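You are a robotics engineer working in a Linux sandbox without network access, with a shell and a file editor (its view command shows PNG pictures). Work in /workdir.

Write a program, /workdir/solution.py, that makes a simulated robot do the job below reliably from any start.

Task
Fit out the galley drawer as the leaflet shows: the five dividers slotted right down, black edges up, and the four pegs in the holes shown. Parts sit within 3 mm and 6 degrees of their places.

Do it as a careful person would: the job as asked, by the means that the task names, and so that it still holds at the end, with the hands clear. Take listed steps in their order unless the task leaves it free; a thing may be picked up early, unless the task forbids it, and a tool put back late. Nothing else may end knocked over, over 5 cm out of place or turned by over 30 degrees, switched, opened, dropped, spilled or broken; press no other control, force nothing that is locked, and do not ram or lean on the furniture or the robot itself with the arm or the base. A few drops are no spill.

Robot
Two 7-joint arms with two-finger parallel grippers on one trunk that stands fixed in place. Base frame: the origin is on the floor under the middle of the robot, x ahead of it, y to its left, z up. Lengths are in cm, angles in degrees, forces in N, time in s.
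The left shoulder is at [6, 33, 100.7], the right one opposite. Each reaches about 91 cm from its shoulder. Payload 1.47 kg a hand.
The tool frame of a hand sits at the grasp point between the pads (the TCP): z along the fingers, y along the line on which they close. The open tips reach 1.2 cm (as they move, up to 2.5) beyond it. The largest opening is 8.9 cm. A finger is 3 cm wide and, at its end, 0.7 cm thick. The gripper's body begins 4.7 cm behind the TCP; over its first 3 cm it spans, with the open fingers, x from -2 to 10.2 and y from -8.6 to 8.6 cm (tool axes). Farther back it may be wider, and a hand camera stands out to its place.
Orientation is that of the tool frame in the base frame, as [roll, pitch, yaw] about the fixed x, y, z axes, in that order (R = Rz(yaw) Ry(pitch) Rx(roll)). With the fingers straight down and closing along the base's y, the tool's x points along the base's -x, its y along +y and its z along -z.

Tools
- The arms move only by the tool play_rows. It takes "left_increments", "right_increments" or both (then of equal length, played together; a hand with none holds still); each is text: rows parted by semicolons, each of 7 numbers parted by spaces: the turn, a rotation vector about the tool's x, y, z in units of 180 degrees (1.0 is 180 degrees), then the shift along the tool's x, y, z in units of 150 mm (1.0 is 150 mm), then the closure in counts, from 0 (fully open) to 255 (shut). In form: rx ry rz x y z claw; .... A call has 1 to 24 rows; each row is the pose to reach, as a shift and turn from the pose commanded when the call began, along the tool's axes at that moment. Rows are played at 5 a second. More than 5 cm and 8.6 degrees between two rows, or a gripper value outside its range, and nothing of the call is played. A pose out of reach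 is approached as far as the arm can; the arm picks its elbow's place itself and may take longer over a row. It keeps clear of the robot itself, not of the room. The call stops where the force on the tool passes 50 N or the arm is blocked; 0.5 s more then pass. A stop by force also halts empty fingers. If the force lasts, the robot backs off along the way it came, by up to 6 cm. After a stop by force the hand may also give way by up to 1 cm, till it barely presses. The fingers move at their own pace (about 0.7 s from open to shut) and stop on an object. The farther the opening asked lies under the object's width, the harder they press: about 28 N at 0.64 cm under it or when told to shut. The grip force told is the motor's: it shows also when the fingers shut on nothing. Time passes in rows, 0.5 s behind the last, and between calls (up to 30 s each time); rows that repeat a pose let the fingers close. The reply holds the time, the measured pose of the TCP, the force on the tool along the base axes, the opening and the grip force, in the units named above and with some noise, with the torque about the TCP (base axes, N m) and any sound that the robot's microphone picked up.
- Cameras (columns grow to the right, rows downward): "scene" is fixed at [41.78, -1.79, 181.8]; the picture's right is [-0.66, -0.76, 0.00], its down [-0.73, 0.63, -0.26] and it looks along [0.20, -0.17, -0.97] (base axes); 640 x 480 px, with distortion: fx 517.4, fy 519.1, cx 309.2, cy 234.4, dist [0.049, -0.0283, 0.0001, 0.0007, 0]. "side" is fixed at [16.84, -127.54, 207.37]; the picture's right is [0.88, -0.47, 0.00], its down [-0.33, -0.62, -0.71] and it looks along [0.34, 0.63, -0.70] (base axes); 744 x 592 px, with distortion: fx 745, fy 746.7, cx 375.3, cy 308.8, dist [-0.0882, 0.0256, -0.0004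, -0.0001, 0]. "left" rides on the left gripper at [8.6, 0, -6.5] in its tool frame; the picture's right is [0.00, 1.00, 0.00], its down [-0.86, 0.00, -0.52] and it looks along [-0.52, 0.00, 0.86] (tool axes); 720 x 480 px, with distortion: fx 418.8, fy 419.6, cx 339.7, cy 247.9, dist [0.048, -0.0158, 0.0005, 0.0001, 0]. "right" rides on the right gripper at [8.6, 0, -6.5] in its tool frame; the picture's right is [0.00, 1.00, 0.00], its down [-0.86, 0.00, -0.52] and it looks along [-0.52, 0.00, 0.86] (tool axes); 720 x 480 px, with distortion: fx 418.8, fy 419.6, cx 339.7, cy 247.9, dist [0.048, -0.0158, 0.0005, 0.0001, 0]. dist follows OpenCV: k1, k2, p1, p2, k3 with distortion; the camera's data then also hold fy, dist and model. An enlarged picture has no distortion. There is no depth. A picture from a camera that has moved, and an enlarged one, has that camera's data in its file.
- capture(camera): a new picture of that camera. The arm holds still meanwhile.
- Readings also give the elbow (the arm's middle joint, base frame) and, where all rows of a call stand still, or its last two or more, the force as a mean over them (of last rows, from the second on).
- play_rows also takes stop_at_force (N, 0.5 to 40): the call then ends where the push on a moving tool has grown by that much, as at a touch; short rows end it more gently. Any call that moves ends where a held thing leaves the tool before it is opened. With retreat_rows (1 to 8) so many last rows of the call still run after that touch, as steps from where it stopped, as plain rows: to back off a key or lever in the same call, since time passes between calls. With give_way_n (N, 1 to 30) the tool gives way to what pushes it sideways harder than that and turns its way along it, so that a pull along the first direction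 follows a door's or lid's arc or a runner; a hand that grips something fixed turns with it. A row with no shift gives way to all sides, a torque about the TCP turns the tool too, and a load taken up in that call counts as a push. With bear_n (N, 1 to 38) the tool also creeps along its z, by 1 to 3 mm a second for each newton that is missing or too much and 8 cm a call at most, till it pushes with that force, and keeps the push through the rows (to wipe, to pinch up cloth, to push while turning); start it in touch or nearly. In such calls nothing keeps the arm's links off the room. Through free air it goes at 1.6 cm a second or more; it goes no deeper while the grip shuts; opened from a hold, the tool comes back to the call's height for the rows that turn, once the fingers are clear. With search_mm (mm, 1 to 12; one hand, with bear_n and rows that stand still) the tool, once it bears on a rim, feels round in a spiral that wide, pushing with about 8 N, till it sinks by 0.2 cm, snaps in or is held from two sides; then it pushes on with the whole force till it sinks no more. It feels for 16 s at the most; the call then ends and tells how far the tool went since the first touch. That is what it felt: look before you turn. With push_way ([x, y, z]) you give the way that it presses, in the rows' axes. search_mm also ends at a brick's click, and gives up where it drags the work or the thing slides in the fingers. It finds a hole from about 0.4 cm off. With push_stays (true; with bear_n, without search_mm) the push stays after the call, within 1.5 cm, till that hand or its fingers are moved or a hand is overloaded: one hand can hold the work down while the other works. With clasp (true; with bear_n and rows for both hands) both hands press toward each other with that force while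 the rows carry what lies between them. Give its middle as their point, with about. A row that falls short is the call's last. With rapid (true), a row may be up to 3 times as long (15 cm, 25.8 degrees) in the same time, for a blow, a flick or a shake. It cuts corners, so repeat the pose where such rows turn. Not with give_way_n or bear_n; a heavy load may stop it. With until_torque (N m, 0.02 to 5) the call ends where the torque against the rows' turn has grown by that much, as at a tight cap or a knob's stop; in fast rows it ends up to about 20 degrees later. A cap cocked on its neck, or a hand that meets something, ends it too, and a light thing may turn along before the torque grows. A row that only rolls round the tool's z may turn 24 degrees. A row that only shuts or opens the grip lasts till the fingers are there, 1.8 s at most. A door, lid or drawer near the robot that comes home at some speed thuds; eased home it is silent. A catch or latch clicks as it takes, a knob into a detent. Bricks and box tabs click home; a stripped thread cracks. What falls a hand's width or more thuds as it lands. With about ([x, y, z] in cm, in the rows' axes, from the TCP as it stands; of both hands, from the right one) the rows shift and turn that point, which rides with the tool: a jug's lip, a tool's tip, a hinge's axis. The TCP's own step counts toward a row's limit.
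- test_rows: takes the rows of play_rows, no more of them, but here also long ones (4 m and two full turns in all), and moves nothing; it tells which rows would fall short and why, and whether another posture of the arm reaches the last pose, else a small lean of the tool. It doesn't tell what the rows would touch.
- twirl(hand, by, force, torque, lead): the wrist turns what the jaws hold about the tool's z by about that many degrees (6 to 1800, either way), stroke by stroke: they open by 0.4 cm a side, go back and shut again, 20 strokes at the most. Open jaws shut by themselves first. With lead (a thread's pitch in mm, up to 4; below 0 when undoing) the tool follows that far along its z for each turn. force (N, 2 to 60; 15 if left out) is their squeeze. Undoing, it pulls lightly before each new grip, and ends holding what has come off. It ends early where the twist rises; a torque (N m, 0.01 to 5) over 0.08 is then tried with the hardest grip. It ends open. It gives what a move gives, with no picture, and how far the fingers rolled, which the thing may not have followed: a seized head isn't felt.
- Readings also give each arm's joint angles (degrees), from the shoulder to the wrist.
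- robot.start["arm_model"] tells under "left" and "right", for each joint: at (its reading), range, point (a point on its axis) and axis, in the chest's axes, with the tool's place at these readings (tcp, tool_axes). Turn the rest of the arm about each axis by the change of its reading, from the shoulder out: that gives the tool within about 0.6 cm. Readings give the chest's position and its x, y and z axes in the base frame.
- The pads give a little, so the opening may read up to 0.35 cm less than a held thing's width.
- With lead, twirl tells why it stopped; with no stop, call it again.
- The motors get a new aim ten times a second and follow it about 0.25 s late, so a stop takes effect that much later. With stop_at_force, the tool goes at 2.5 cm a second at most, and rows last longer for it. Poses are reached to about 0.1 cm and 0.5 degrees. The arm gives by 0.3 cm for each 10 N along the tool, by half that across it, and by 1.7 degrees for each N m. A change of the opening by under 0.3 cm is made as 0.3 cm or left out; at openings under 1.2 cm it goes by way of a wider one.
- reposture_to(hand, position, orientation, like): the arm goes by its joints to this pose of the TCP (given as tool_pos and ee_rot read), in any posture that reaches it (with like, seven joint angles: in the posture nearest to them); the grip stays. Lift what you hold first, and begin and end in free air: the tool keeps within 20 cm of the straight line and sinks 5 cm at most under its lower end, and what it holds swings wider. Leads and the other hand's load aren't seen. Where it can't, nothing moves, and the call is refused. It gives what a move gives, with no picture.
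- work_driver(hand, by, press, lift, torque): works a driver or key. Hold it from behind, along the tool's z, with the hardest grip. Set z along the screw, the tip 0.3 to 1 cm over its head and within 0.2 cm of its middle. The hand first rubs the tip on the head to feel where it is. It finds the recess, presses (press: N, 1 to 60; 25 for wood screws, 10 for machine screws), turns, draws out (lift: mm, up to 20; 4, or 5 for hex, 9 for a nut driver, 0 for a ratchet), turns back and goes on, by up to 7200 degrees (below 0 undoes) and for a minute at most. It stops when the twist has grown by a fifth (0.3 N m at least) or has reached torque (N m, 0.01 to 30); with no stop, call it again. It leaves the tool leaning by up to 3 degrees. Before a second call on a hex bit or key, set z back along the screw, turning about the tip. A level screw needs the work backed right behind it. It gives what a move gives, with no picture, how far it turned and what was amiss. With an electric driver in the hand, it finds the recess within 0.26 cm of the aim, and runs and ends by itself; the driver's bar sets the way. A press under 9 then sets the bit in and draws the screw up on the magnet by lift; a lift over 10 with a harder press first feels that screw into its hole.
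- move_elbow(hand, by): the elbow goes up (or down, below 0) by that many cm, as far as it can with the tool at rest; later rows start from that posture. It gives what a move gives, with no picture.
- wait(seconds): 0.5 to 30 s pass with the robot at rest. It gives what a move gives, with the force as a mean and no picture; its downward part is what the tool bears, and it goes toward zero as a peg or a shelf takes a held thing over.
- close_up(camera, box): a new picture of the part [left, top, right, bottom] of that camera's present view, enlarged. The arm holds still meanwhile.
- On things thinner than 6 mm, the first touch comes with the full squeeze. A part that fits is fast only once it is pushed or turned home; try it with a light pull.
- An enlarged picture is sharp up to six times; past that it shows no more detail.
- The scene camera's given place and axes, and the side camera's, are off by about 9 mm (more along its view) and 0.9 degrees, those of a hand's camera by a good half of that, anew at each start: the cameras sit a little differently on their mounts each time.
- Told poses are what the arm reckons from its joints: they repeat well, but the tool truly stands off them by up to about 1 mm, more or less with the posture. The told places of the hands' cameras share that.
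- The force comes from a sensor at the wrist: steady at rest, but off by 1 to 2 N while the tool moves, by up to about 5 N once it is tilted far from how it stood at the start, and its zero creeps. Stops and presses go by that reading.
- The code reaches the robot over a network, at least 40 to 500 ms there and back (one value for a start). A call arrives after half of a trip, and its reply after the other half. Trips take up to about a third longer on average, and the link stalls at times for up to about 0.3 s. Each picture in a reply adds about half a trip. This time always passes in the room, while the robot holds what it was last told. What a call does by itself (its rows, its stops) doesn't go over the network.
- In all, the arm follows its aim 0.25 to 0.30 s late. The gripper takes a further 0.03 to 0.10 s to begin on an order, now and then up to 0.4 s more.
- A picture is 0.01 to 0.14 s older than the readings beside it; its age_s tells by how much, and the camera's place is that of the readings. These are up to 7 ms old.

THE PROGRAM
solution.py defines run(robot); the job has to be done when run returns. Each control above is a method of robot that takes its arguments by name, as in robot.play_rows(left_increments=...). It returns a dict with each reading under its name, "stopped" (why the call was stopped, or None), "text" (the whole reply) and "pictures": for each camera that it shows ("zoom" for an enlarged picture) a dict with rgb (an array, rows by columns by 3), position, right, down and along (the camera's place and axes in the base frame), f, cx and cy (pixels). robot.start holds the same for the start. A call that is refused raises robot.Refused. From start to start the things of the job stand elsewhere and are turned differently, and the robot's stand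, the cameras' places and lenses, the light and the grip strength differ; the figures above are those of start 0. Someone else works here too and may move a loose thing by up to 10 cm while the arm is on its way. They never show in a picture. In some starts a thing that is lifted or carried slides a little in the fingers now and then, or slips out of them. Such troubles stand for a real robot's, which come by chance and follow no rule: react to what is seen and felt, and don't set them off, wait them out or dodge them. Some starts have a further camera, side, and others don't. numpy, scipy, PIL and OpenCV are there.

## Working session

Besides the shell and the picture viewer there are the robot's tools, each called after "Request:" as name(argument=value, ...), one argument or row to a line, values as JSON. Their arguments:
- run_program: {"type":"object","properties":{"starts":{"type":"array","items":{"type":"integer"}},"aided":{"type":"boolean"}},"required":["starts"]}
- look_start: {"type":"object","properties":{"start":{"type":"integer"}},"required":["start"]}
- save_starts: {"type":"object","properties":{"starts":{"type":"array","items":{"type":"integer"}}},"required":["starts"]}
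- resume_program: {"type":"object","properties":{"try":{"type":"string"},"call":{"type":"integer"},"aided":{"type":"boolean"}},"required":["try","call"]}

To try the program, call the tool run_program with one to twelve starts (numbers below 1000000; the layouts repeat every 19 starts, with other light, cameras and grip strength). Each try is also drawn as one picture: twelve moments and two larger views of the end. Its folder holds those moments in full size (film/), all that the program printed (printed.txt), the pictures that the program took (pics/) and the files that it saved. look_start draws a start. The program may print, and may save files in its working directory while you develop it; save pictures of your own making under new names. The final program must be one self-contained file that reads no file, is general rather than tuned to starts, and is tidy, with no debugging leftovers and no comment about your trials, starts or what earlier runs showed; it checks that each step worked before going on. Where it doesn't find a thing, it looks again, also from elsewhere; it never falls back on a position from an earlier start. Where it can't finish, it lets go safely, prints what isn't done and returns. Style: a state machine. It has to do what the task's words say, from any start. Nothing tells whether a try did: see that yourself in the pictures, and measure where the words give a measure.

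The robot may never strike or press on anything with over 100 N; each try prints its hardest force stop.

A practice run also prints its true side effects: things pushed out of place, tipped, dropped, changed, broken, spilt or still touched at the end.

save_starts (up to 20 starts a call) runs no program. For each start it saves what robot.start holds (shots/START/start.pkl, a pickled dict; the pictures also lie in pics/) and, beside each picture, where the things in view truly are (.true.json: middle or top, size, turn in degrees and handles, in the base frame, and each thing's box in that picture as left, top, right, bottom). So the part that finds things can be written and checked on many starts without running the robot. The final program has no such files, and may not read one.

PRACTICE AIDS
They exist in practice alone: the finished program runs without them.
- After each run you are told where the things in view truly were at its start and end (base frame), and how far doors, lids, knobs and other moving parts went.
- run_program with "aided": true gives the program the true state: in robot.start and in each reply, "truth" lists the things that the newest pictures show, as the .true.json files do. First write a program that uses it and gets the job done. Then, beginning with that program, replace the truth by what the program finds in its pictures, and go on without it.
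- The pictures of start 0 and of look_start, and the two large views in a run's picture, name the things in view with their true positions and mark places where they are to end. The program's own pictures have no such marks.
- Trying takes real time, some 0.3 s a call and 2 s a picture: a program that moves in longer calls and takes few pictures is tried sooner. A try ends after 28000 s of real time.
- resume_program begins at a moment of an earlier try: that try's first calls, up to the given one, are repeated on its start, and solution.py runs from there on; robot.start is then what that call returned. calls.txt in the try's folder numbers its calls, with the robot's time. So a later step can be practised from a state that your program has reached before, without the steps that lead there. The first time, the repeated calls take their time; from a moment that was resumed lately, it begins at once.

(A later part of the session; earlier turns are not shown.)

```bash
cd /workdir; cat mod/60_job.py; cat tmp/a11.py
```

```text
# ------------------------------------------------------------------------------------------ job

class Job:
    """The state machine. Each state is a method that returns the next state."""

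    MOST_SETBACKS, MOST_STEPS, MOST_SHOVES = 20, 200, 6

    def __init__(self, robot):
        self.rig, self.world = Rig(robot), World()
        self.hands = self.rig.hands
        self.planner = Planner(self.world, self.hands)
        self.seats, self.spare_seats = divider_seats(), []
        self.calibrated = self.checked = self.helped = False
        self.drawer_shift = pose()
        self.plan = self.grasp = self.seat_turn = self.lost_at = None
        self.setbacks = self.setbacks_with_part = self.shoves = 0

    def run(self):
        state = self.survey
        for _ in range(self.MOST_STEPS):
            try:
                state = state()
            except Setback as setback:
                print(f"{state.__name__}: {setback}")
                self.setbacks += setback.weight
                if isinstance(setback, Slip):
                    self.lost_at = setback.spot
                    self.world.parts.remove(setback.part)
                state = self.recover
            if not state or self.setbacks >= self.MOST_SETBACKS:
                break
        self.finish()

    # ---- moving

    def reaches(self, hand, *goals):
        """Brings an arm to the first of these postures with a clear way; tells whether any had one."""
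        for goal in goals:
            for _ in range(3):
                route = [] if abs(goal - hand.joints).max() < 1.5 else self.planner.route(hand, goal)
                if route is None:
                    break
                if not route or self.rig.repose_by(hand, *route):
                    return True
        return False

    def travel(self, hand, *goals):
        if not self.reaches(hand, *goals):
            raise Setback(f"no clear way for the {hand.name} arm")

    def travel_to(self, hand, tool, like=None):
        obstacles = self.world.obstacles(hand.part)
        postures = [self.planner.posture(hand, tool, obstacles, near) for near in (like, hand.joints)]
        self.travel(hand, *(joints for joints in postures if joints is not None))

    def park(self, *hands):
        """Brings arms to rest; one whose way is barred goes after the other."""
        hands = list(hands or self.hands.values())
        if len(hands) > 1 and not self.planner.route(hands[0], self.planner.rest(hands[0])):
            hands.reverse()
        for hand in hands:
            self.travel(hand, self.planner.rest(hand))

    def aim(self, hand, points, heading, tilt, distance):
        """Points a hand's camera at something; tells whether that could be done."""
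        if hand.claw:
            self.rig.grip(hand, FULL_OPENING)
        viewpoints = self.planner.viewpoints(hand, points, heading, tilt, distance)
        if not self.reaches(hand, *islice(viewpoints, 3)):
            return False
        self.rig.settle()
        return True

    def withdraw(self, hand, grasp, play):
        """Opens the fingers and draws them back the way they came."""
        hand.part = None
        self.rig.grip(hand, grasp.width + play)
        if not self.rig.slide(hand, hand.tool @ inverse(grasp.tool) @ grasp.back, 0.6, touch=12):
            raise Setback("the hand caught on something as it drew back")

    # ---- looking

    def fixed_views(self, *things):
        points = joined(things).corners().reshape(-1, 3) if things else None
        return [self.rig.look(name, points) for name in self.rig.fixed]

    def heading_to(self, hand, point):
        return angle_about(Z, X, point - hand.arm.shoulder)

    def overviews(self, *wishes):
        """Views from high above, each wished as (hand, x, y, swing, tilt), as far as they can be had."""
        views = []
        for name, x, y, swing, tilt in wishes:
            hand, spot = self.hands[name], np.array([x, y, self.world.table + 3])
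            self.park(self.planner.other(hand))
            if self.aim(hand, spot[None], self.heading_to(hand, spot) + swing, tilt, 39):
                views.append(self.rig.look(name))
        return views

    def views_around(self, spot):
        """Views of a spot on the table from all cameras and several sides."""
        self.park()
        corners = np.r_[spot[:2], self.world.table + 3] + 24 * ring(4) @ spin(Z, 45)
        return [self.rig.look(name, corners) for name in self.rig.fixed] + self.overviews(*(
            (name, *spot[:2], *way) for name in HANDS for way in ((-45, 10), (45, 10), (0, 35))))

    def rounds_of_views(self):
        """Views of where things are expected; then more and more, as long as they are asked for."""
        self.park()
        middle = self.world.drawer.position[1] / 2 + self.setbacks % 3 - 1
        views = self.fixed_views() + self.overviews(
            ("left", 70, middle + 30, 0, 15), ("right", 68, middle - 28, 40, 15),
            ("right", 72, middle - 42, -30, 15))
        if self.lost_at is not None:
            views += self.views_around(self.lost_at)
        if not self.open_seats() or self.lost_at is not None:
            self.park()
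            views += self.fixed_views(self.world.drawer)
        yield views
        yield self.overviews(("right", 60, -52, 0, 15), ("right", 85, -25, 0, 25),
                             ("right", 70, -5, 0, 10), ("left", 70, -5, 0, 10),
                             ("left", 85, 20, 0, 25), ("left", 65, 52, 0, 15))
        yield self.views_around(self.world.drawer.position)
        yield self.views_around(np.array([70, middle - 35]))

    def locate_drawer(self, views):
        """Fits the drawer where it was last; if it has been moved, searches for it."""
        world = self.world
        drawer, last = world.drawer, world.drawer.pose
        if fit(views, {drawer: drawer.freedom()}, world.things(), 0.25)[drawer].share < 0.7:
            drawer.pose = last
            if measure(views, drawer, world.things()).share < 0.6:
                found = search(Drawer, views, world.table, [world.leaflet])
                drawer.pose = found.pose if found else last
                if not found:
                    raise Setback("the drawer is not to be seen")
        world.put_drawer(drawer.pose)

    def locate_boards(self, views):
        """Follows a board that has been pushed."""
        for board in self.world.boards:
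            last = board.pose
            for board.play in (FLAT_PLAY, tuple(2.5 * np.array(FLAT_PLAY))):
                if measure(views, board, self.world.things()).share > 0.65:
                    break
                board.pose = last

    def check_seats(self, views, *parts):
        """Measures parts that should be in their seats; one that is seen not to be loses it."""
        drawer = self.world.drawer
        freedoms = {part: part.freedom(Seat.PLAY) for part in parts}
        agreements = fit(views, {drawer: drawer.freedom(), **freedoms}, self.world.things(), 0.2)
        for part in parts:
            seen = agreements[part]
            if seen.expected >= 12 and not (seen.share > 0.5 and part.seat.holds(part, drawer)):
                part.seat, part.play = None, part.LOOSE_PLAY
        self.world.put_drawer(drawer.pose)
        return all(part.seat for part in parts)

    # ---- states: finding things

    def survey(self):
        """Finds the drawer and the leaflet roughly."""
        world = self.world
        self.park()
        views = [self.rig.look("scene")]
        for hand in (None, *self.hands.values()):
            if hand:
                views = self.overviews((hand.name, 72, 5 * SIDE[hand.name], 0, 15))
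                self.park(hand)
            if views:
                world.drawer = search(Drawer, views, world.table) or world.drawer
            if views and world.drawer:
                leaflet = search(Leaflet, views, world.table, [world.drawer], 12, [1.5])
                if leaflet and leaflet.pose[0, 0] > 0.3:
                    world.leaflet = leaflet
                    return self.calibrate
        raise Setback("the drawer or the leaflet is not to be seen")

    def calibrate(self):
        """Solves for all cameras' errors from views of the drawer from many sides."""
        world, drawer = self.world, self.world.drawer
        points = apply(drawer.pose, list(product((-14, 0, 10), (-7, 7), [3])))
        views = self.fixed_views(drawer)
        for hand in self.hands.values():
            for swing, tilt in ((50, 0), (0, 35), (0, -5), (-55, 30), (-100, 5)):
                if self.aim(hand, points, (swing - 10) * SIDE[hand.name], tilt, 32):
                    views.append(self.rig.look(hand.name))
            self.park(hand)
        views += self.fixed_views(drawer)
        calibrate_on(drawer, views, world.table)
        usable = calibrate_on(drawer, views, world.table)
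        names = [view.camera.name for view in usable]
        if ("scene" not in names or any(names.count(name) < 3 for name in HANDS)
                or any((abs(view.slip) > 4 * view.camera.wobble).any() for view in usable)
                or any((abs(view.camera.offset) > 5 * view.camera.tolerance).any() for view in usable)):
            for camera in self.rig.cameras.values():
                camera.forget()
            raise Setback("too few views agree on the drawer")
        self.rig.fixed = {name: view for name, view in self.rig.fixed.items() if name in names}
        world.table, self.calibrated = drawer.position[2], True
        return self.read_leaflet

    def read_leaflet(self):
        """Reads from the leaflet which holes take the pegs."""
        world, leaflet = self.world, self.world.leaflet
        for source in ("scene", "right", "left"):
            if source == "scene":
                view = self.rig.look("scene", leaflet.boxes().corners()[0])
            else:
                spot = apply(leaflet.pose @ Leaflet.SHEET, [(0, -9, 7)])
                if not self.aim(self.hands[source], spot, 0, 45, 30):
                    continue
                view = self.rig.look(source)
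                self.park()
            leaflet.pose = (search(Leaflet, [view], world.table, [world.drawer], 6, [1.5]) or leaflet).pose
            if fit([view], {leaflet: leaflet.freedom()}, [world.drawer])[leaflet].good:
                holes = read_peg_holes(view, leaflet)
                if holes:
                    self.seats += [Seat(Peg, *hole) for hole in holes]
                    self.spare_seats = [Seat(Peg, *hole) for hole in Drawer.HOLES
                                        if hole not in holes and hole[0] > -13 and hole[1] <= 0]
                    return self.find_parts
        raise Setback("the leaflet cannot be read")

    def find_parts(self):
        """Checks the seated parts and finds all others, looking further while any is missing."""
        world, views, hints = self.world, [], []
        for more in self.rounds_of_views():
            views += more
            for view in views:
                view.explain([])
            self.locate_drawer(views)
            self.locate_boards(views)
            self.check_seats(views, *(part for part in world.parts if part.seat))
            hints += [part for part in world.parts if not part.seat]
            world.parts = [part for part in world.parts if part.seat]
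            seats = self.open_seats()
            seated = [seat.kind(world.drawer.pose @ seat.frame, Seat.PLAY) for seat in seats]
            world.parts += find_missing(views, world.table, world.things(), hints + seated)
            for part, seat in product(world.parts, seats):
                if not part.seat and seat.holds(part, world.drawer):
                    part.seat = seat
            world.put_drawer(world.drawer.pose)
            world.note_boards()
            if len(world.parts) == len(self.seats):
                self.lost_at = None
                break
        world.note_outline()
        self.checked = True
        return self.choose

    # ---- states: deciding

    def open_seats(self):
        return [seat for seat in self.seats if all(part.seat is not seat for part in self.world.parts)]

    def loose(self, kind):
        return [part for part in self.world.parts if type(part) is kind and part.seat not in self.seats]

    def choose(self):
        """Plans the next part in the leaflet's order, a fallen one first, the drawer in reach."""
        world, seats = self.world, self.open_seats()
        if not seats:
            return self.put_drawer_back
        jobs = [job for kind in (Cross, Comb, Peg)
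                for job in zip(self.loose(kind), (seat for seat in seats if seat.kind is kind))]
        home = world.drawer.pose @ inverse(self.drawer_shift)
        for goal in [] if self.shoves else self.planner.handy_drawer_poses(home, jobs):
            if self.plan_drawer_move(goal):
                return self.move_drawer
        riders = [part for part in world.riders() if not part.seat]
        kind = type(riders[0]) if riders else seats[0].kind
        seats = [seat for seat in seats if seat.kind is kind]
        free = [part for part in self.loose(kind) if not world.covered(part)]
        for inside in (True, False):
            parts = [part for part in free if (part in riders) == inside]
            if any(self.plan_pickup([part for part in parts if world.astray(part) == fallen], seat)
                   for fallen, seat in product((True, False), seats)):
                return self.pick
            if self.shoves < self.MOST_SHOVES and any(self.plan_shove(part, seats[0]) for part in parts):
                self.shoves += 1
                return self.move_drawer if self.plan.part is world.drawer else self.drag
            if inside and kind is Peg and any(map(self.plan_clearing, parts)):
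                return self.pick
        raise DeadEnd(f"no {kind.name} can be brought to its place")

    def plan_pickup(self, parts, seat):
        """Plans to bring one of the parts to a seat; if need be, by way of another place."""
        planner = self.planner
        self.plan = (cheapest(planner.pickup(part, part.pose, seat) for part in parts)
                     or cheapest(planner.pickup_by_stage(part, seat, self.spare_seats)
                                 for part in parts if type(part) is Peg and not part.seat)
                     or cheapest(planner.pickup_by_rest(part, seat) for part in parts))
        return self.plan is not None

    def plan_shove(self, part, seat):
        """Plans to drag a part, or to slide the drawer so that it can be taken or else dragged."""
        world, start = self.world, self.world.drawer.pose
        self.plan = self.planner.drag(part)
        if not self.plan and part.boxes().gap(world.drawer.boxes(), 9) < 8:
            for dragging, move in product((False, True), self.planner.drawer_moves()):
                world.slide_drawer(move.goal)
                helps = self.planner.drag(part) if dragging else self.plan_pickup([part], seat)
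< truncated lines 305-319 >
... next(filter(None, (self.planner.pickup_by_rest(other) for other in others)), None)
                return self.plan is not None
        return False

    def plan_drawer_move(self, goal):
        self.plan = self.planner.drawer_move(goal)
        return self.plan is not None

    # ---- states: handling

    def approach(self):
        """Brings the planned hand, open, to where it comes in from, and takes views there."""
        _, hand, grasp, frame, joints, play = self.plan.access
        self.checked = False
        self.park(self.planner.other(hand))
        self.rig.grip(hand, grasp.width + play)
        self.travel_to(hand, frame @ grasp.back, joints)
        self.rig.settle()
        return [self.rig.look(hand.name)] + self.fixed_views(self.plan.part)

    def close_on(self, hand, thing, frame, grasp):
        """Comes in along the fingers and shuts them; checks that the thing is between them."""
        if apart(hand.tool, frame @ grasp.back, 4, 20) or not self.rig.slide(hand, frame @ grasp.back):
            raise Setback(f"the {hand.name} hand is not in line with the {thing.name}")
        back, opening = hand.tool, hand.opening
        goal = frame @ grasp.tool
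        if self.rig.slide(hand, goal, 0.4, touch=8) or not apart(goal, hand.tool, 1.3 * grasp.graze, 5):
            # The fingertips come forward as they shut, so a wide thing is first only felt for.
            width = grasp.held.width
            if all(width - 0.3 < self.rig.grip(hand, aim) < grasp.width + 0.35
                   for aim in [width - 0.8] * (width > 2.2) + [0]):
                return
            self.rig.grip(hand, opening)
        self.rig.slide(hand, back, 0.6)
        raise Setback(f"the {hand.name} hand did not get hold of the {thing.name}")

    def move_drawer(self):
        """Takes the drawer by a wall and slides it."""
        _, drawer, goal, (_, hand, grasp, *_) = self.plan
        planned = drawer.pose
        self.locate_drawer(self.approach())
        start = drawer.pose
        if length(start[:3, 3] - planned[:3, 3]) > 1:
            return self.find_parts
        self.close_on(hand, drawer, start, grasp)
        self.rig.slide(hand, goal @ inverse(start) @ hand.tool, 0.3, touch=30)
        self.world.slide_drawer(hand.tool @ inverse(grasp.tool))
        self.withdraw(hand, grasp, PICK_PLAY)
        self.park(hand)
        drawer.pose = pose(spin(Z, angle_about(Z, X, drawer.pose[:3, 0])),
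                           np.r_[drawer.position[:2], self.world.table])
        self.locate_drawer(self.fixed_views(drawer))
        self.drawer_shift = self.drawer_shift @ inverse(start) @ drawer.pose
        if length(drawer.position - goal[:3, 3]) > 2:
            raise Setback("the drawer did not follow")
        return self.choose if self.lost_at is None else self.find_parts

    def measure_loose(self, views, part):
        """Measures a part from close by; tells whether it lies about as the plan takes it to."""
        planned = part.pose
        for part.play in (part.play, part.LOOSE_PLAY):
            if measure(views, part, self.world.things()).good:
                return (length(part.position - planned[:3, 3]) < 1.2
                        and angle_between(part.pose[:3, 2], planned[:3, 2]) < 8)
            part.pose = planned
        raise Setback(f"the {part.name} is not where it was")

    def drag(self):
        """Presses the shut fingertips on a part and slides it to where there is more room."""
        _, part, goal, (_, hand, grasp, frame, *_) = self.plan
        planned = part.position
        if not self.measure_loose(self.approach(), part):
            return self.choose
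        frame, by = shifted(frame, part.position - planned), (goal - frame)[:3, 3]
        self.planner.dragged.append(by)
        self.rig.slide(hand, frame @ grasp.back)
        self.rig.slide(hand, shifted(frame @ grasp.tool, -0.5 * Z), 0.3, touch=3)
        if hand.tool[2, 3] < (frame @ grasp.tool)[2, 3] + grasp.graze:
            down = (hand.tool[:3, :3].T @ -Z).tolist()
            self.rig.slide(hand, shifted(hand.tool, by), 0.5, bear_n=6, push_way=down)
        self.rig.slide(hand, shifted(hand.tool, LIFT * Z), 0.5, touch=12)
        self.lost_at, part.play = part.position + by / 2, part.LOOSE_PLAY
        part.pose = shifted(part.pose, by)
        return self.find_parts

    def pick(self):
        """Measures the part from close by, grips it and lifts it."""
        _, part, _, (_, hand, grasp, frame, *_) = self.plan
        views = self.approach()
        part.pose = frame
        if not self.measure_loose(views, part):
            return self.choose
        self.planner.tried.append(grasp)
        self.close_on(hand, part, part.pose, grasp)
        if grasp.becomes:
            part.pose = hand.tool @ inverse(grasp.becomes.tool)
        part.seat = None
        hand.take(part)
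        self.grasp, self.setbacks_with_part, self.shoves = grasp.held, 0, 0
        for goal in shifted(hand.tool, self.planner.lifts(hand)):
            if not self.rig.slide(hand, goal, 0.5, touch=15):
                break
        self.planner.tried, self.planner.dragged = [], []
        return self.carry

    @property
    def holder(self):
        return next((hand for hand in self.hands.values() if hand.part), None)

    def present_grasp(self):
        """The grasp as the part now sits in the fingers."""
        tool = inverse(self.holder.hold)
        return self.grasp._replace(tool=tool, back=tool @ inverse(self.grasp.tool) @ self.grasp.back)

    def carry(self):
        """Brings the held part over its seat, or has it handed over if this grasp won't do."""
        hand, seat = self.holder, self.plan.goal
        if not seat:
            return self.set_down
        ways = self.planner.seatings(hand, hand.part, seat, [self.present_grasp()], 0.05)
        if not ways:
            return self.hand_over
        self.park(self.planner.other(hand))
        self.travel_to(hand, shifted(ways[0].frame @ ways[0].grasp.tool, LIFT * Z), ways[0].joints)
        self.seat_turn = inverse(self.world.drawer.pose) @ ways[0].frame
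        return self.insert

    def measure_held(self, hand, views, *others):
        """Fits the held part, and the other things with it, to the views."""
        part, things = hand.part, self.world.things() + [Shade(hand.tool, FLAT_PLAY)]
        pad = hand.tool @ pose(position=1.3 * Z)
        freedom = pad, np.array((1, 0.2, 0.8, 8, 10, 5) if hand.opening > 3 else (1.2, 0.05, 0.8, 0.3, 10, 0.3))
        frames, best = part.look_alikes(), (0, 0, part.pose)
        for turn in (0, 30, -30, 60, -60):
            for frame, trust in zip(frames, (1, 0.9)):
                part.pose = pad @ pose(spin(Y, turn)) @ inverse(pad) @ frame
                snap(views, part, freedom, things)
                seen = fit(views, {part: freedom}, things, 0.25)[part]
                best = max(best, (trust * seen.worth, seen.share, part.pose), key=lambda trial: trial[0])
            if best[1] > 0.65:
                break
        part.pose = best[2]
        if not fit(views, {part: freedom, **{thing: thing.freedom() for thing in others}}, things, 0.25)[part].good:
            part.pose = hand.tool @ hand.hold
            raise Setback(f"the {part.name} is not seen in the fingers")
        hand.take(part)

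    def hand_over(self):
        """Passes the held part to the other hand in the air."""
        giver = self.holder
        taker, part = self.planner.other(giver), giver.part
        for theirs, offer, ready in islice(
                self.planner.handovers(giver, part, self.present_grasp(), self.plan.goal), 6):
            self.park(taker)
            self.rig.grip(taker, theirs.width + PICK_PLAY)
            if self.reaches(giver, offer) and self.reaches(taker, ready):
                break
        else:
            return self.set_down
        self.rig.settle()
        hold = giver.hold
        self.measure_held(giver, [self.rig.look(name) for name in HANDS] + self.fixed_views(part))
        if apart(hold, giver.hold, 0.8, 8):
            return self.carry
        self.close_on(taker, part, part.pose, theirs)
        mine, self.grasp = self.present_grasp(), theirs
        taker.take(part)
        self.withdraw(giver, mine, PICK_PLAY)
        self.park(giver)
        return self.carry

    def seat_views(self, hand, part):
        self.rig.settle()
        names = [hand.name] + [OTHER[hand.name]] * self.helped
        return [self.rig.look(name) for name in names] + self.fixed_views(self.world.drawer, part)

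    def align(self, hand, height, aside=(0, 0, 0)):
        """Measures part and drawer in the same views, and brings the part true over its seat.

        Returns False where either has shifted so much that the way in must be planned anew.
        """
        drawer, part, hold = self.world.drawer, hand.part, hand.hold
        for _ in range(4):
            views, last = self.seat_views(hand, part), drawer.pose
            self.locate_drawer(views)
            if length(drawer.position - last[:3, 3]) > 1:
                return False
            self.measure_held(hand, views, drawer)
            self.world.put_drawer(drawer.pose)
            slid = untwist(inverse(hold) @ hand.hold)
            if length(slid[:3]) > 0.4 or length(slid[3:]) > 3:
                return False
            goal = shifted(drawer.pose @ self.seat_turn, height * Z + aside)
            if type(part) is Peg:
                goal = part.stood_like(goal)
            feet = part.shape.corners()[-1, ::2]
            miss = apply(goal, feet) - apply(part.pose, feet)
            if not self.rig.slide(hand, goal @ inverse(hand.hold), 0.3, touch=8):
                raise Setback(f"the {part.name} touched something over the drawer")
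            if abs(miss[:, :2]).max() < 0.2 and np.ptp(miss[:, 2]) < 0.3:
                break
        return True

    def insert(self):
        """Lowers the part into its seat and lets go; where it stands on a rim, tries close by."""
        hand, seat = self.holder, self.plan.goal
        part, helper = hand.part, self.planner.other(hand)
        goal = self.world.drawer.pose @ self.seat_turn
        natural = spin(Z, self.heading_to(helper, goal[:3, 3])) @ X
        across = hand.tool[:3, 1] * np.sign(dot(hand.tool[:3, 1], natural))
        points = apply(shifted(goal, (part.ENTRY + 1) * Z), part.shape.corners().reshape(-1, 3))
        self.helped = self.aim(helper, points, angle_about(Z, X, across + natural), 35, 30)
        if type(part) is Peg and not self.align(hand, part.ENTRY + 1.5):
            return self.carry
        for aside in (0 * Z, 0 * Z, *0.14 * ring(4), *0.25 * ring(6)):
            if not self.align(hand, part.ENTRY + part.HOVER, aside):
                return self.carry
            above = hand.tool
            self.rig.slide(hand, shifted(above, (goal[2, 3] - 0.1 - part.position[2]) * Z), 0.15, touch=8)
            if part.position[2] - goal[2, 3] < 0.2:
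                break
            self.rig.slide(hand, above, 0.4)
        else:
            raise Setback(f"the {part.name} does not go down")
        grasp = self.present_grasp()
        part.seat = seat
        self.world.put_drawer(self.world.drawer.pose)
        self.withdraw(hand, grasp, SEAT_PLAY)
        views = self.seat_views(hand, part)
        self.locate_drawer(views)
        if not self.check_seats(views, part):
            self.lost_at = part.position
            raise Setback(f"the {part.name} is not in its place")
        self.park(helper, hand)
        return self.choose

    def put_drawer_back(self):
        """Undoes most of the drawer's shift, if it was large."""
        shift = untwist(self.drawer_shift)
        if length(shift[:3]) > 3 or abs(shift[5]) > 15:
            for share in (0.85, 0.7, 1.0):
                if self.plan_drawer_move(self.world.drawer.pose @ inverse(twist(shift * share))):
                    return self.move_drawer
        return None if self.checked else self.find_parts

    def set_down(self):
        """Lays the held part down; if it can, where it may be taken in a better way."""
        hand = self.holder
        part, grasp = hand.part, self.present_grasp()
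        self.setbacks += 1
        self.park(self.planner.other(hand))
        for seat, fall in ((self.plan.goal, 0), (self.plan.goal, 1.2), (None, 1.2), (None, 3)):
            access = self.planner.resting_place(hand, part, grasp, seat, fall)
            if access:
                self.travel_to(hand, shifted(access.frame @ grasp.tool, LIFT * Z), access.joints)
                break
        self.let_go(hand)
        return self.find_parts

    def let_go(self, hand):
        """Lowers the held part till it touches something, and leaves it there."""
        part, grasp = hand.part, self.present_grasp()
        height = part.boxes().corners()[..., 2].min() - self.world.table
        self.rig.slide(hand, shifted(hand.tool, -(height + 0.3) * Z), 0.3, touch=5)
        self.lost_at, part.play = part.position, part.LOOSE_PLAY
        self.withdraw(hand, grasp, PICK_PLAY)

    def recover(self):
        """Raises the hands; then goes on with the held part, or looks at everything anew."""
        for hand in self.hands.values():
            rise = self.world.table + (14 if hand.part else 19) - hand.tool[2, 3]
            if hand.tool[0, 3] > 45 and rise > 0:
                inward = unit((hand.arm.shoulder - hand.tool[:3, 3]) * (1, 1, 0))
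                self.rig.slide(hand, shifted(hand.tool, min(rise, LIFT) * Z), 0.5, touch=10)
                if not hand.part and rise > LIFT:
                    self.rig.slide(hand, shifted(hand.tool, (rise - LIFT) * (Z + inward)), touch=10)
        if self.holder:
            self.setbacks_with_part += 1
            return self.carry if self.setbacks_with_part < 3 else self.set_down
        if not self.calibrated:
            return self.survey
        return self.find_parts if self.spare_seats else self.read_leaflet

    def finish(self):
        """Lets go of anything still held, clears the hands and tells what is not done."""
        with suppress(Setback):
            if self.holder:
                self.set_down()
        with suppress(Setback):
            if self.holder:
                self.let_go(self.holder)
        with suppress(Setback):
            self.park()
        for seat in self.open_seats():
            print(f"Not done: {seat}")


def run(robot):
    Job(robot).run()
exec(open('dev.py').read())
for run,start in [(22,69),(22,65),(22,58),(22,59)][int(sys.argv[1])::2]:
    R=Replay(run,start); views,fr,others,reach=R.load(0,False); d=list(fr)[0]
    for c in R.cams.values(): c.forget()
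    views=[R.view(k) for k in range(3,17)]; t0=time.time()
    for _ in range(2):
        u=calibrate_on(d,views,74); print(start,len(u),d.position,'slip %.1f'%max((abs(v.slip)/v.camera.wobble).max() for v in u),*['%s %s'%(n[:2],c.offset.round(2)) for n,c in R.cams.items() if n in HANDS],'%.0fs'%(time.time()-t0))
```

```bash
cd /workdir; cat mod/50_planner.py | head -420
```

```text
# ------------------------------------------------------------------------------------- planning

LIFT = 7.2          # height from which parts go in, and to which they are lifted
PICK_PLAY = 1.4     # how much wider than a part the fingers are when they come for it
TIGHT_PLAY = 0.7    # the same, where there is little room
SEAT_PLAY = 1.0     # and when they let go of it in the drawer
HANDOVER_COST = 5.0


class Grasp(namedtuple("Grasp", "tool back width cost graze becomes", defaults=(0, None))):
    """The tool's pose in a part's frame, the pose from which it comes in, and the width gripped.

    The fingertips may meet what the part lies on `graze` short of that pose. A part that is taken
    askew turns as the fingers shut, and the grasp `becomes` another.
    """

    @property
    def held(self):
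        return self.becomes or self

    def turned(self, turn):
        return self._replace(tool=turn @ self.tool, back=turn @ self.back,
                             becomes=self.becomes and self.becomes.turned(turn))


# A hand's grasp of a part at some place: the part's pose there, the posture and the fingers' play.
Access = namedtuple("Access", "cost hand grasp frame joints play")
# A part is taken by an access and brought to its goal: a seat, a pose to which it is slid, or none.
Plan = namedtuple("Plan", "cost part goal access")


def cheapest(plans):
    return min(filter(None, plans), key=lambda plan: plan.cost, default=None)


def make_grasps(kind, ways):
    """Grasps from (tool, width, cost, ...), as far as the hand fits on the thing."""
    found = []
    for tool, width, *rest in ways:
        if hand_shape(width + PICK_PLAY).gaps(kind.shape, tool[None])[0] > 0.3:
            backs = tool @ pose(position=[(0, 0, -7), (4.5, 0, -6), (-4.5, 0, -6)])
            clear = hand_shape(0.0).gaps(kind.shape, backs, enough=2.2)
            found.append(Grasp(tool, backs[clear.argmax()], width, *rest))
    return found


def pads_at(axes, contact, inset, width):
    """The tool pose at which the middles of the fingertips pass a point by `inset`."""
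    return pose(axes, contact - (tip_depth(width) - inset) * axes[:, 2])


def corners_at(axes, spot, down, width):
    """The tool pose at which the fingertips' corners that lead towards `down` are beside a spot."""
    lead = 1.5 * np.sign(np.round(dot(axes[:, 0], down), 6)) * axes[:, 0]
    return pads_at(axes, spot - lead, 0, width)


@cache
def grasps(kind):
    """The usual ways to hold a kind of thing."""
    ways = []
    if kind is Peg:
        for tilt, roll, z in product((0, 20, 35, 50, 65, 80, 100, 120, 140, 160), (0, 180),
                                     (-1.6, -0.6, 0.6, 1.5, 2.4)):
            ways.append((pads_at(tool_axes(0, tilt, roll), z * Z, 1.1, 2), 2, 0.1 * abs(z - 1.5)))
    elif kind is Drawer:
        walls = [(0, (x, -12.15, 5.2), 2.7) for x in range(-13, 14, 2) if abs(x) > 4]
        walls += [(90, (x, y, 5.2), 1.2) for x in (-16.6, 16.6) for y in range(-8, 9, 2)]
        for (heading, contact, width), tilt, roll in product(walls, (-35, -18, 0, 18, 35), (0, 180)):
            ways.append((pads_at(tool_axes(heading, tilt, roll), contact, 1.2, width), width,
                         (tilt / 50) ** 2))
    else:
        for tilt, roll, x in product((-70, -58, -45, -32, -18, 0, 18, 32, 45, 58, 70), (0, 180),
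                                     np.arange(-8.4, 8.5, 1.2)):
            sine, cosine = abs(np.sin(np.radians(tilt))), np.cos(np.radians(tilt))
            depth = min(2.3, 2.9 - 1.5 * sine)
            inset = min(depth / 2 / cosine, 1.8)
            tool = pads_at(tool_axes(0, tilt, roll), (x, 0, 2.5 - depth + inset * cosine), inset, 0.6)
            ways.append((tool, 0.6, (x / 5) ** 2 + (tilt / 70) ** 2))
    return make_grasps(kind, ways)


def edge_grasps(kind):
    """Across both long edges of a divider that lies about flat."""
    for x, tilt, roll, side, skew in product((-9.6, -6, 0, 6, 8.5), range(-45, 46, 15), (0, 180),
                                             (90, -90), range(-21, 22, 7)):
        if abs(x) < kind.HALF_LENGTH - 1:
            down = spin(X, side + skew) @ -Z
            spot = x * X + (2.5 * abs(down[2]) - 0.3 * abs(down[1]) + 0.75) * down
            yield (corners_at(spin(X, side + skew) @ tool_axes(0, tilt, roll), spot, down, 5), 5,
                   (x / 7) ** 2 + (tilt / 30) ** 2 + abs(skew) / 15, 0.8)


def skew_grasps(kind):
    """Over the black edge of a divider that leans."""
    for x, tilt, roll, skew in product((-7, -3.5, 0, 3.5, 7), range(-45, 46, 15), (0, 180),
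                                       (-45, -30, -15, 15, 30, 45)):
        sine, cosine = abs(np.sin(np.radians(skew))), np.cos(np.radians(skew))
        depth = 1.4 + abs(tilt) / 90 + 0.3 * sine
        width = 0.6 * cosine + (depth + 0.3 * sine) * sine / cosine
        turn, top, axes = spin(X, skew), np.array([x, 0, 2.5]), tool_axes(0, tilt, roll)
        spot = top + turn @ (0, -np.sign(skew) * (width / 2 - 0.3 * cosine), -depth)
        cost = 2 + (x / 5) ** 2 + (tilt / 50) ** 2 + abs(skew) / 20
        for square in make_grasps(kind, [(corners_at(axes, top - depth * Z, -Z, 0.6), 0.6, cost)]):
            yield corners_at(turn @ axes, spot, turn @ -Z, width), width, cost, 0.4, square


def shallow_peg_grasps():
    """With the very fingertips: by the body, by the pin, or from end to end."""
    for roll, aside in product((0, 180), (-1.1, 0, 1.1)):
        for tilt, z in product(range(0, 166, 15), (-1.7, -0.4, 1.3, 2.4, 3.1)):
            axes = tool_axes(0, tilt, roll)
            if z < 3 or tilt < 70:
                yield pads_at(axes, z * Z + aside * axes[:, 0], 0.55, 2), 2, 1.5 + max(z - 2, 0), 0.35
        for tilt, z in ((180, -2.65), (160, -2.95)):
            axes = tool_axes(0, tilt, roll)
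            yield pads_at(axes, z * Z + aside * axes[:, 0], 0, 1), 1, 3, 0.2
        yield pads_at(tool_axes(0, 90, roll + 90), aside * Y, 0.6, 7), 7, 3, 0.3


@cache
def rescue_grasps(kind):
    """More ways to hold a part, for one that lies flat, aslant or upside down."""
    if kind is Peg:
        return make_grasps(Peg, shallow_peg_grasps())
    leaning = make_grasps(kind, skew_grasps(kind))
    return (make_grasps(kind, edge_grasps(kind)) + leaning + relay_grasps(kind)
            + [grasp.turned(pose(spin(X, 180))) for grasp in grasps(kind) + leaning])


@cache
def relay_grasps(kind):
    """Grasps by the ends, which leave most of a part free for the other hand."""
    if kind is Peg:
        return [grasp for grasp in grasps(Peg) if grasp.tool[2, 3] < -1.5]
    return make_grasps(kind, [
        (pads_at(tool_axes(0, -side * tilt, roll), side * (kind.HALF_LENGTH - 1.5) * X, 1.2, 0.6), 0.6, 2)
        for side, tilt, roll in product((-1, 1), (70, 90, 110, 135), (0, 180))])


def presses(ridge):
    """Ways to set the shut fingertips on a line, in a level frame at its middle, x along it."""
    for share, heading, tilt, aside in product((0.15, 0.5, 0.85), range(0, 360, 90), (0, 20, 35),
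                                               (-1.2, 0, 1.2)):
        axes, spot = tool_axes(heading, tilt), ridge[0] + share * (ridge[1] - ridge[0])
        if not (tilt and aside):
            tool = corners_at(axes, spot + aside * axes[:, 0], -Z, 0)
            yield Grasp(tool, shifted(tool, LIFT * Z), 0, abs(share - 0.5) + tilt / 30, 0.7)


@cache
def seat_tools(seat):
    """Tool poses in the drawer's frame, by turn and grasp, and which of them have room there."""
    options = grasps(seat.kind)
    tools = (seat.frame @ seat.kind.alike)[:, None] @ np.array([grasp.tool for grasp in options])
    around = sum((other.kind.shape.at(other.frame) for other in divider_seats()
                  if other.kind is not seat.kind and seat.kind is not Cross), Drawer.shape)
    gaps = hand_shape(seat.kind.THICKNESS, SEAT_PLAY).gaps(around, tools.reshape(-1, 4, 4), 1.0)
    return tools, gaps.reshape(tools.shape[:2]) > 0.35


def reach_cost(arm, tools):
    """Low where the hand points away from its shoulder, camera up, with reach to spare."""
    outward = unit((tools[..., :3, 3] - arm.shoulder) * (1, 1, 0))
    camera, fingers = tools[..., :3, 0], tools[..., :3, 2]
    ahead = unit((camera + fingers) * (1, 1, 0))
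    slack = arm.slack(tools)
    cost = (0.7 * (1 - dot(ahead, outward)) + 3 * np.maximum(-camera[..., 2], 0)
            + 4 * np.maximum(fingers[..., 2] + 0.3, 0) + 3 / np.maximum(slack + 0.5, 1))
    return np.where(slack > 0.6, cost, np.inf)


def overhang(points, loaded):
    """How far points are beyond a hand's working space: towards the robot, and to the side."""
    near, side = (62, 46) if loaded else (28, 80)
    return np.stack([near - points[..., 0], abs(points[..., 1]) - side], -1)


class World:
    """All that is known to stand on the table."""

    def __init__(self):
        self.table = 74.0
        self.drawer = self.leaflet = self.outline = None
        self.boards, self.parts = [], []

    def things(self, *without):
        return [thing for thing in [self.drawer, self.leaflet, *self.boards, *self.parts]
                if thing and thing not in without]

    def obstacles(self, *without):
        shape = table_top(self.table) + joined(self.things(*without))
        if not self.leaflet:
            shape += Boxes.spanning((52, 140, -100, 100, 0, self.table + 9),
                                    (78, 140, -60, 60, 0, self.table + 28))
        return shape

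    def put_drawer(self, frame):
        """Notes the drawer's pose, and with it that of the parts in it."""
        self.drawer.pose = frame
        for part in self.parts:
            if part.seat:
                part.pose = self.drawer.pose @ part.seat.frame

    def riders(self):
        """The parts in or on the drawer."""
        into = inverse(self.drawer.pose)
        return [part for part in self.parts if (abs(apply(into, part.position)[:2]) < Drawer.OUTER).all()]

    def slide_drawer(self, frame):
        """Notes a move of the drawer, with all that rides in it."""
        for part in self.riders():
            part.pose = frame @ inverse(self.drawer.pose) @ part.pose
        self.drawer.pose = frame

    def note_outline(self):
        """Notes the area between the things as they stand at first: there the table surely is."""
        if self.outline is None:
            self.outline = ConvexHull(joined(self.things()).corners()[..., :2].reshape(-1, 2)).equations

    def inland(self, points):
        """How far points are inside that area."""
        return -(points[..., :2] @ self.outline[:, :2].T + self.outline[:, 2]).max(-1)

    def racked(self, part):
        return part.upright and abs(part.position[2] - self.table - 2.9) < 0.25

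    def astray(self, part):
        """Whether a part is neither in its board nor on the table, clear of the drawer."""
        if isinstance(part, Divider):
            return not self.racked(part)
        return part.position[2] > self.table + 4.8 or part.boxes().gap(self.drawer.boxes()) < 0.5

    def covered(self, part):
        """Whether another loose part lies on this one."""
        others = joined(other for other in self.parts if other is not part and not other.seat)
        return others.hide(part.position + 1000 * Z, part.boxes().edge_points(40) + 0.3 * Z, 0.1).any()

    def note_boards(self):
        """Works out from the dividers that stand in them where the boards are."""
        for kind in (Cross, Comb):
            group = [part for part in self.parts if type(part) is kind and self.racked(part)]
            old = [board for board in self.boards if board.kind is kind]
            if len(group) < (1 if old else kind.COUNT):
                continue
            axes = spin(Z, angle_about(Z, X, group[0].pose[:3, 0]))
            foot = np.r_[group[0].position[:2], self.table]
            boards = [Board(pose(axes, foot - y * axes[:, 1]), kind) for y in Board.slots(kind)]
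            boards = [board for board in boards if all(map(board.holds, group))]
            if boards:
                new = min(boards, key=lambda board: length(board.position - (old or boards)[0].position))
                self.boards = [board for board in self.boards if board.kind is not kind] + [new]


class Planner:
    """Chooses grasps, postures and ways that keep clear of everything."""

    def __init__(self, world, hands):
        self.world, self.hands = world, hands
        self.tried, self.dragged = [], []   # grasps and shifts tried since a part was last lifted

    def other(self, hand):
        return self.hands[OTHER[hand.name]]

    @staticmethod
    def posture(hand, tool, obstacles, near=None):
        for joints in hand.arm.postures(tool, near)[:90:6]:
            if hand.arm.shape(joints).gap(obstacles, 0.5) > 0:
                return joints
        return None

    @staticmethod
    def can_slide(hand, joints, tool, obstacles):
        """Whether the arm is clear at a tool pose if it goes there straight from a posture."""
        ends = hand.arm.postures(tool)
        return len(ends) and hand.arm.shape(ends[length(ends - joints, axis=1).argmin()]).gap(obstacles) > 0

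    def rest(self, hand):
        """A posture beside the table, out of the cameras' way."""
        tool = pose(tool_axes(0, 10), (35, 43 * SIDE[hand.name], self.world.table + 27))
        return hand.arm.postures(tool)[0]

    def accesses(self, hand, part, frame, play, options=None, margin=0.2):
        """The grasps by which a hand can take a part from `frame` or put it there, best first."""
        options = options or grasps(type(part))
        obstacles = self.world.obstacles(part)
        frames = frame @ part.alike
        tools, backs = (frames[:, None] @ np.array([grasp[k] for grasp in options]) for k in (0, 1))
        tools = tools @ pose(position=[-grasp.graze * Z for grasp in options])
        way = [tools, (2 * tools + backs) / 3, backs, shifted(tools, LIFT / 3 * Z),
               shifted(tools, LIFT * Z)]
        costs = np.max([reach_cost(hand.arm, poses) for poses in way], 0)
        gaps = np.full(costs.shape, 1.5)
        widths = np.array([grasp.width for grasp in options])
        for poses, width in product(way, set(widths)):
            open_ = np.isfinite(costs) & (gaps > margin) & (widths == width)
            gaps[open_] = np.minimum(gaps[open_],
                                     hand_shape(width, play).gaps(obstacles, poses[open_], 1.5))
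        costs = np.where(gaps > margin, costs + 0.5 / np.maximum(gaps, 0.1), np.inf)
        found = []
        for n, grasp in enumerate(options):
            for k in np.argsort(costs[:, n])[:min(3, np.isfinite(costs[:, n]).sum())]:
                joints = self.posture(hand, tools[k, n], obstacles)
                if joints is not None:
                    found.append(Access(costs[k, n] + grasp.cost, hand, grasp, frames[k], joints, play))
                    break
        return sorted(found, key=lambda access: access.cost)

    def picks(self, part, frame, options=None):
        """All accesses to a part at `frame`, best first; tight ones only if there is no other."""
        options = [grasp for grasp in options or grasps(type(part)) + rescue_grasps(type(part))
                   if sum(grasp is other for other in self.tried) < 2]
        for play in (PICK_PLAY, TIGHT_PLAY):
            found = [access for hand in self.hands.values()
                     for access in self.accesses(hand, part, frame, play, options, play / 7)]
            if found:
                break
        return sorted(found, key=lambda access: access.cost)

    def seatings(self, hand, part, seat, options=None, margin=0.25):
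        """The accesses by which a hand can put a part in a seat; none if a loose part is in the way."""
        frame = self.world.drawer.pose @ seat.frame
        loose = joined(other for other in self.world.parts if other is not part and not other.seat)
        if part.shape.gaps(loose, shifted(frame, np.outer((0, 0.5, 1), LIFT * Z))).min() < 0.2:
            return []
        return self.accesses(hand, part, frame, SEAT_PLAY, options, margin)

    def seat_grasps(self, part, seat):
        """For each hand the (cost, grasp) pairs that serve a seat."""
        return {hand: [(place.cost, place.grasp) for place in self.seatings(hand, part, seat)[:40]]
                for hand in self.hands.values()}

    @staticmethod
    def partners(part, mine, theirs):
        """Those of the (cost, grasp) pairs `theirs` that leave room for my grasp, best first."""
        if not theirs:
            return []
        turns = part.alike[::max(1, len(part.alike) // 12)]
        options = [(cost, grasp.turned(turn)) for (cost, grasp), turn in product(theirs, turns)]
        wrists = np.array([grasp.tool for _, grasp in options]) - mine.tool
        gaps = np.minimum(length(wrists @ (0, 0, -25, 1), axis=1) / 4 - 6.4, 1.5)
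        widths = np.array([grasp.width for _, grasp in options])
        for (a, b), width in product(((0, 0), (0, 1), (1, 0)), set(widths)):
            open_ = np.flatnonzero((gaps > 0.4) & (widths == width))
            poses = np.array([options[n][1][b] for n in open_]).reshape(-1, 4, 4)
            gaps[open_] = np.minimum(gaps[open_], hand_shape(width, PICK_PLAY).gaps(
                hand_shape(mine.width, PICK_PLAY).at(mine[a]), poses, 1.5))
        return sorted(((cost + 0.7 / gap, grasp) for (cost, grasp), gap in zip(options, gaps)
                       if gap > 0.4), key=lambda option: option[0])

    def takers(self, giver, part, mine, serving, relay):
        """The other hand's (cost, grasp) pairs for taking a part over, best first.

        They serve the seat; or, with `relay`, they let the giver take the part back in a way that does.
        """
        if not relay:
            return self.partners(part, mine, serving[self.other(giver)])[:10]
        relays = self.partners(part, mine, [(0, grasp) for grasp in relay_grasps(type(part))])
        return [(cost + HANDOVER_COST + more, grasp) for cost, grasp in relays[:8]
                for more, _ in self.partners(part, grasp, serving[giver])[:1]]

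    def handovers(self, giver, part, mine, seat):
        """Ways to pass a part on, each as the other hand's grasp and the postures of both."""
        serving = self.seat_grasps(part, seat)
        for relay in (False, True):
            for _, theirs in self.takers(giver, part, mine, serving, relay):
                for postures in islice(self.meetings(giver, part, mine, theirs), 2):
                    yield theirs, *postures

    def direct_pickup(self, part, picks, seat):
        """The best plan in which one of the picks serves the seat as it is, or None."""
        plans = []
        for hand in {pick.hand.name: pick.hand for pick in picks}.values():
            mine = [pick for pick in picks if pick.hand is hand]
            places = self.seatings(hand, part, seat, [pick.grasp.held for pick in mine])
            plans += [Plan(pick.cost + place.cost - pick.grasp.cost, part, seat, pick)
                      for pick, place in product(mine, places) if place.grasp is pick.grasp.held]
        return cheapest(plans)

    def pickup(self, part, frame, seat):
        """The easiest plan to bring a part from `frame` to a seat, with handovers if need be, or None."""
        picks = self.picks(part, frame, grasps(type(part))) if frame[2, 2] > 0.98 else []
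        picks = picks or self.picks(part, frame)
        best = self.direct_pickup(part, picks, seat)
        serving = picks and self.seat_grasps(part, seat)
        for relay, pick in chain(product([False], picks[:80]), product([True], picks[:15])):
            if best and best.cost < pick.cost + HANDOVER_COST * (1 + relay) + 1:
                continue
            for cost, theirs in self.takers(pick.hand, part, pick.grasp.held, serving, relay)[:2]:
                plan = Plan(pick.cost + HANDOVER_COST + cost, part, seat, pick)
                if cheapest([best, plan]) is plan and any(
                        self.meetings(pick.hand, part, pick.grasp.held, theirs)):
                    best = plan
        return best

    def pickup_by_stage(self, peg, seat, spare_seats):
        """A plan that leaves a peg in a spare hole from which the other hand can take it on."""
        plans, picks = [], self.picks(peg, peg.pose)
        for stage in spare_seats:
            first, frame = self.direct_pickup(peg, picks, stage), self.world.drawer.pose @ stage.frame
            second = first and self.direct_pickup(peg, self.picks(peg, frame, grasps(Peg)), seat)
            if second:
                plans.append(first._replace(cost=first.cost + second.cost))
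        return cheapest(plans)

    def pickup_by_rest(self, part, seat=None):
        """A plan that lays a part down, if need be where it can be taken anew for a seat; or None."""
        for pick in self.picks(part, part.pose)[:12:3]:
            if self.resting_place(pick.hand, part, pick.grasp.held, seat, 0 if seat else 1.2):
                return Plan(pick.cost, part, seat, pick)
        return None

    def resting_place(self, hand, part, grasp, seat, fall):
        """An access by which a held part can be left `fall` over a board or the table, or None.

        With a seat, it is one from which the part can be brought there.
        """
        world = self.world
        turns = (spin(Z, np.arange(0, 360, 30))[:, None] @ part.RESTS).reshape(-1, 3, 3)
        heights = -apply(pose(turns), part.shape.corners().reshape(-1, 3))[..., 2].min(1)
```

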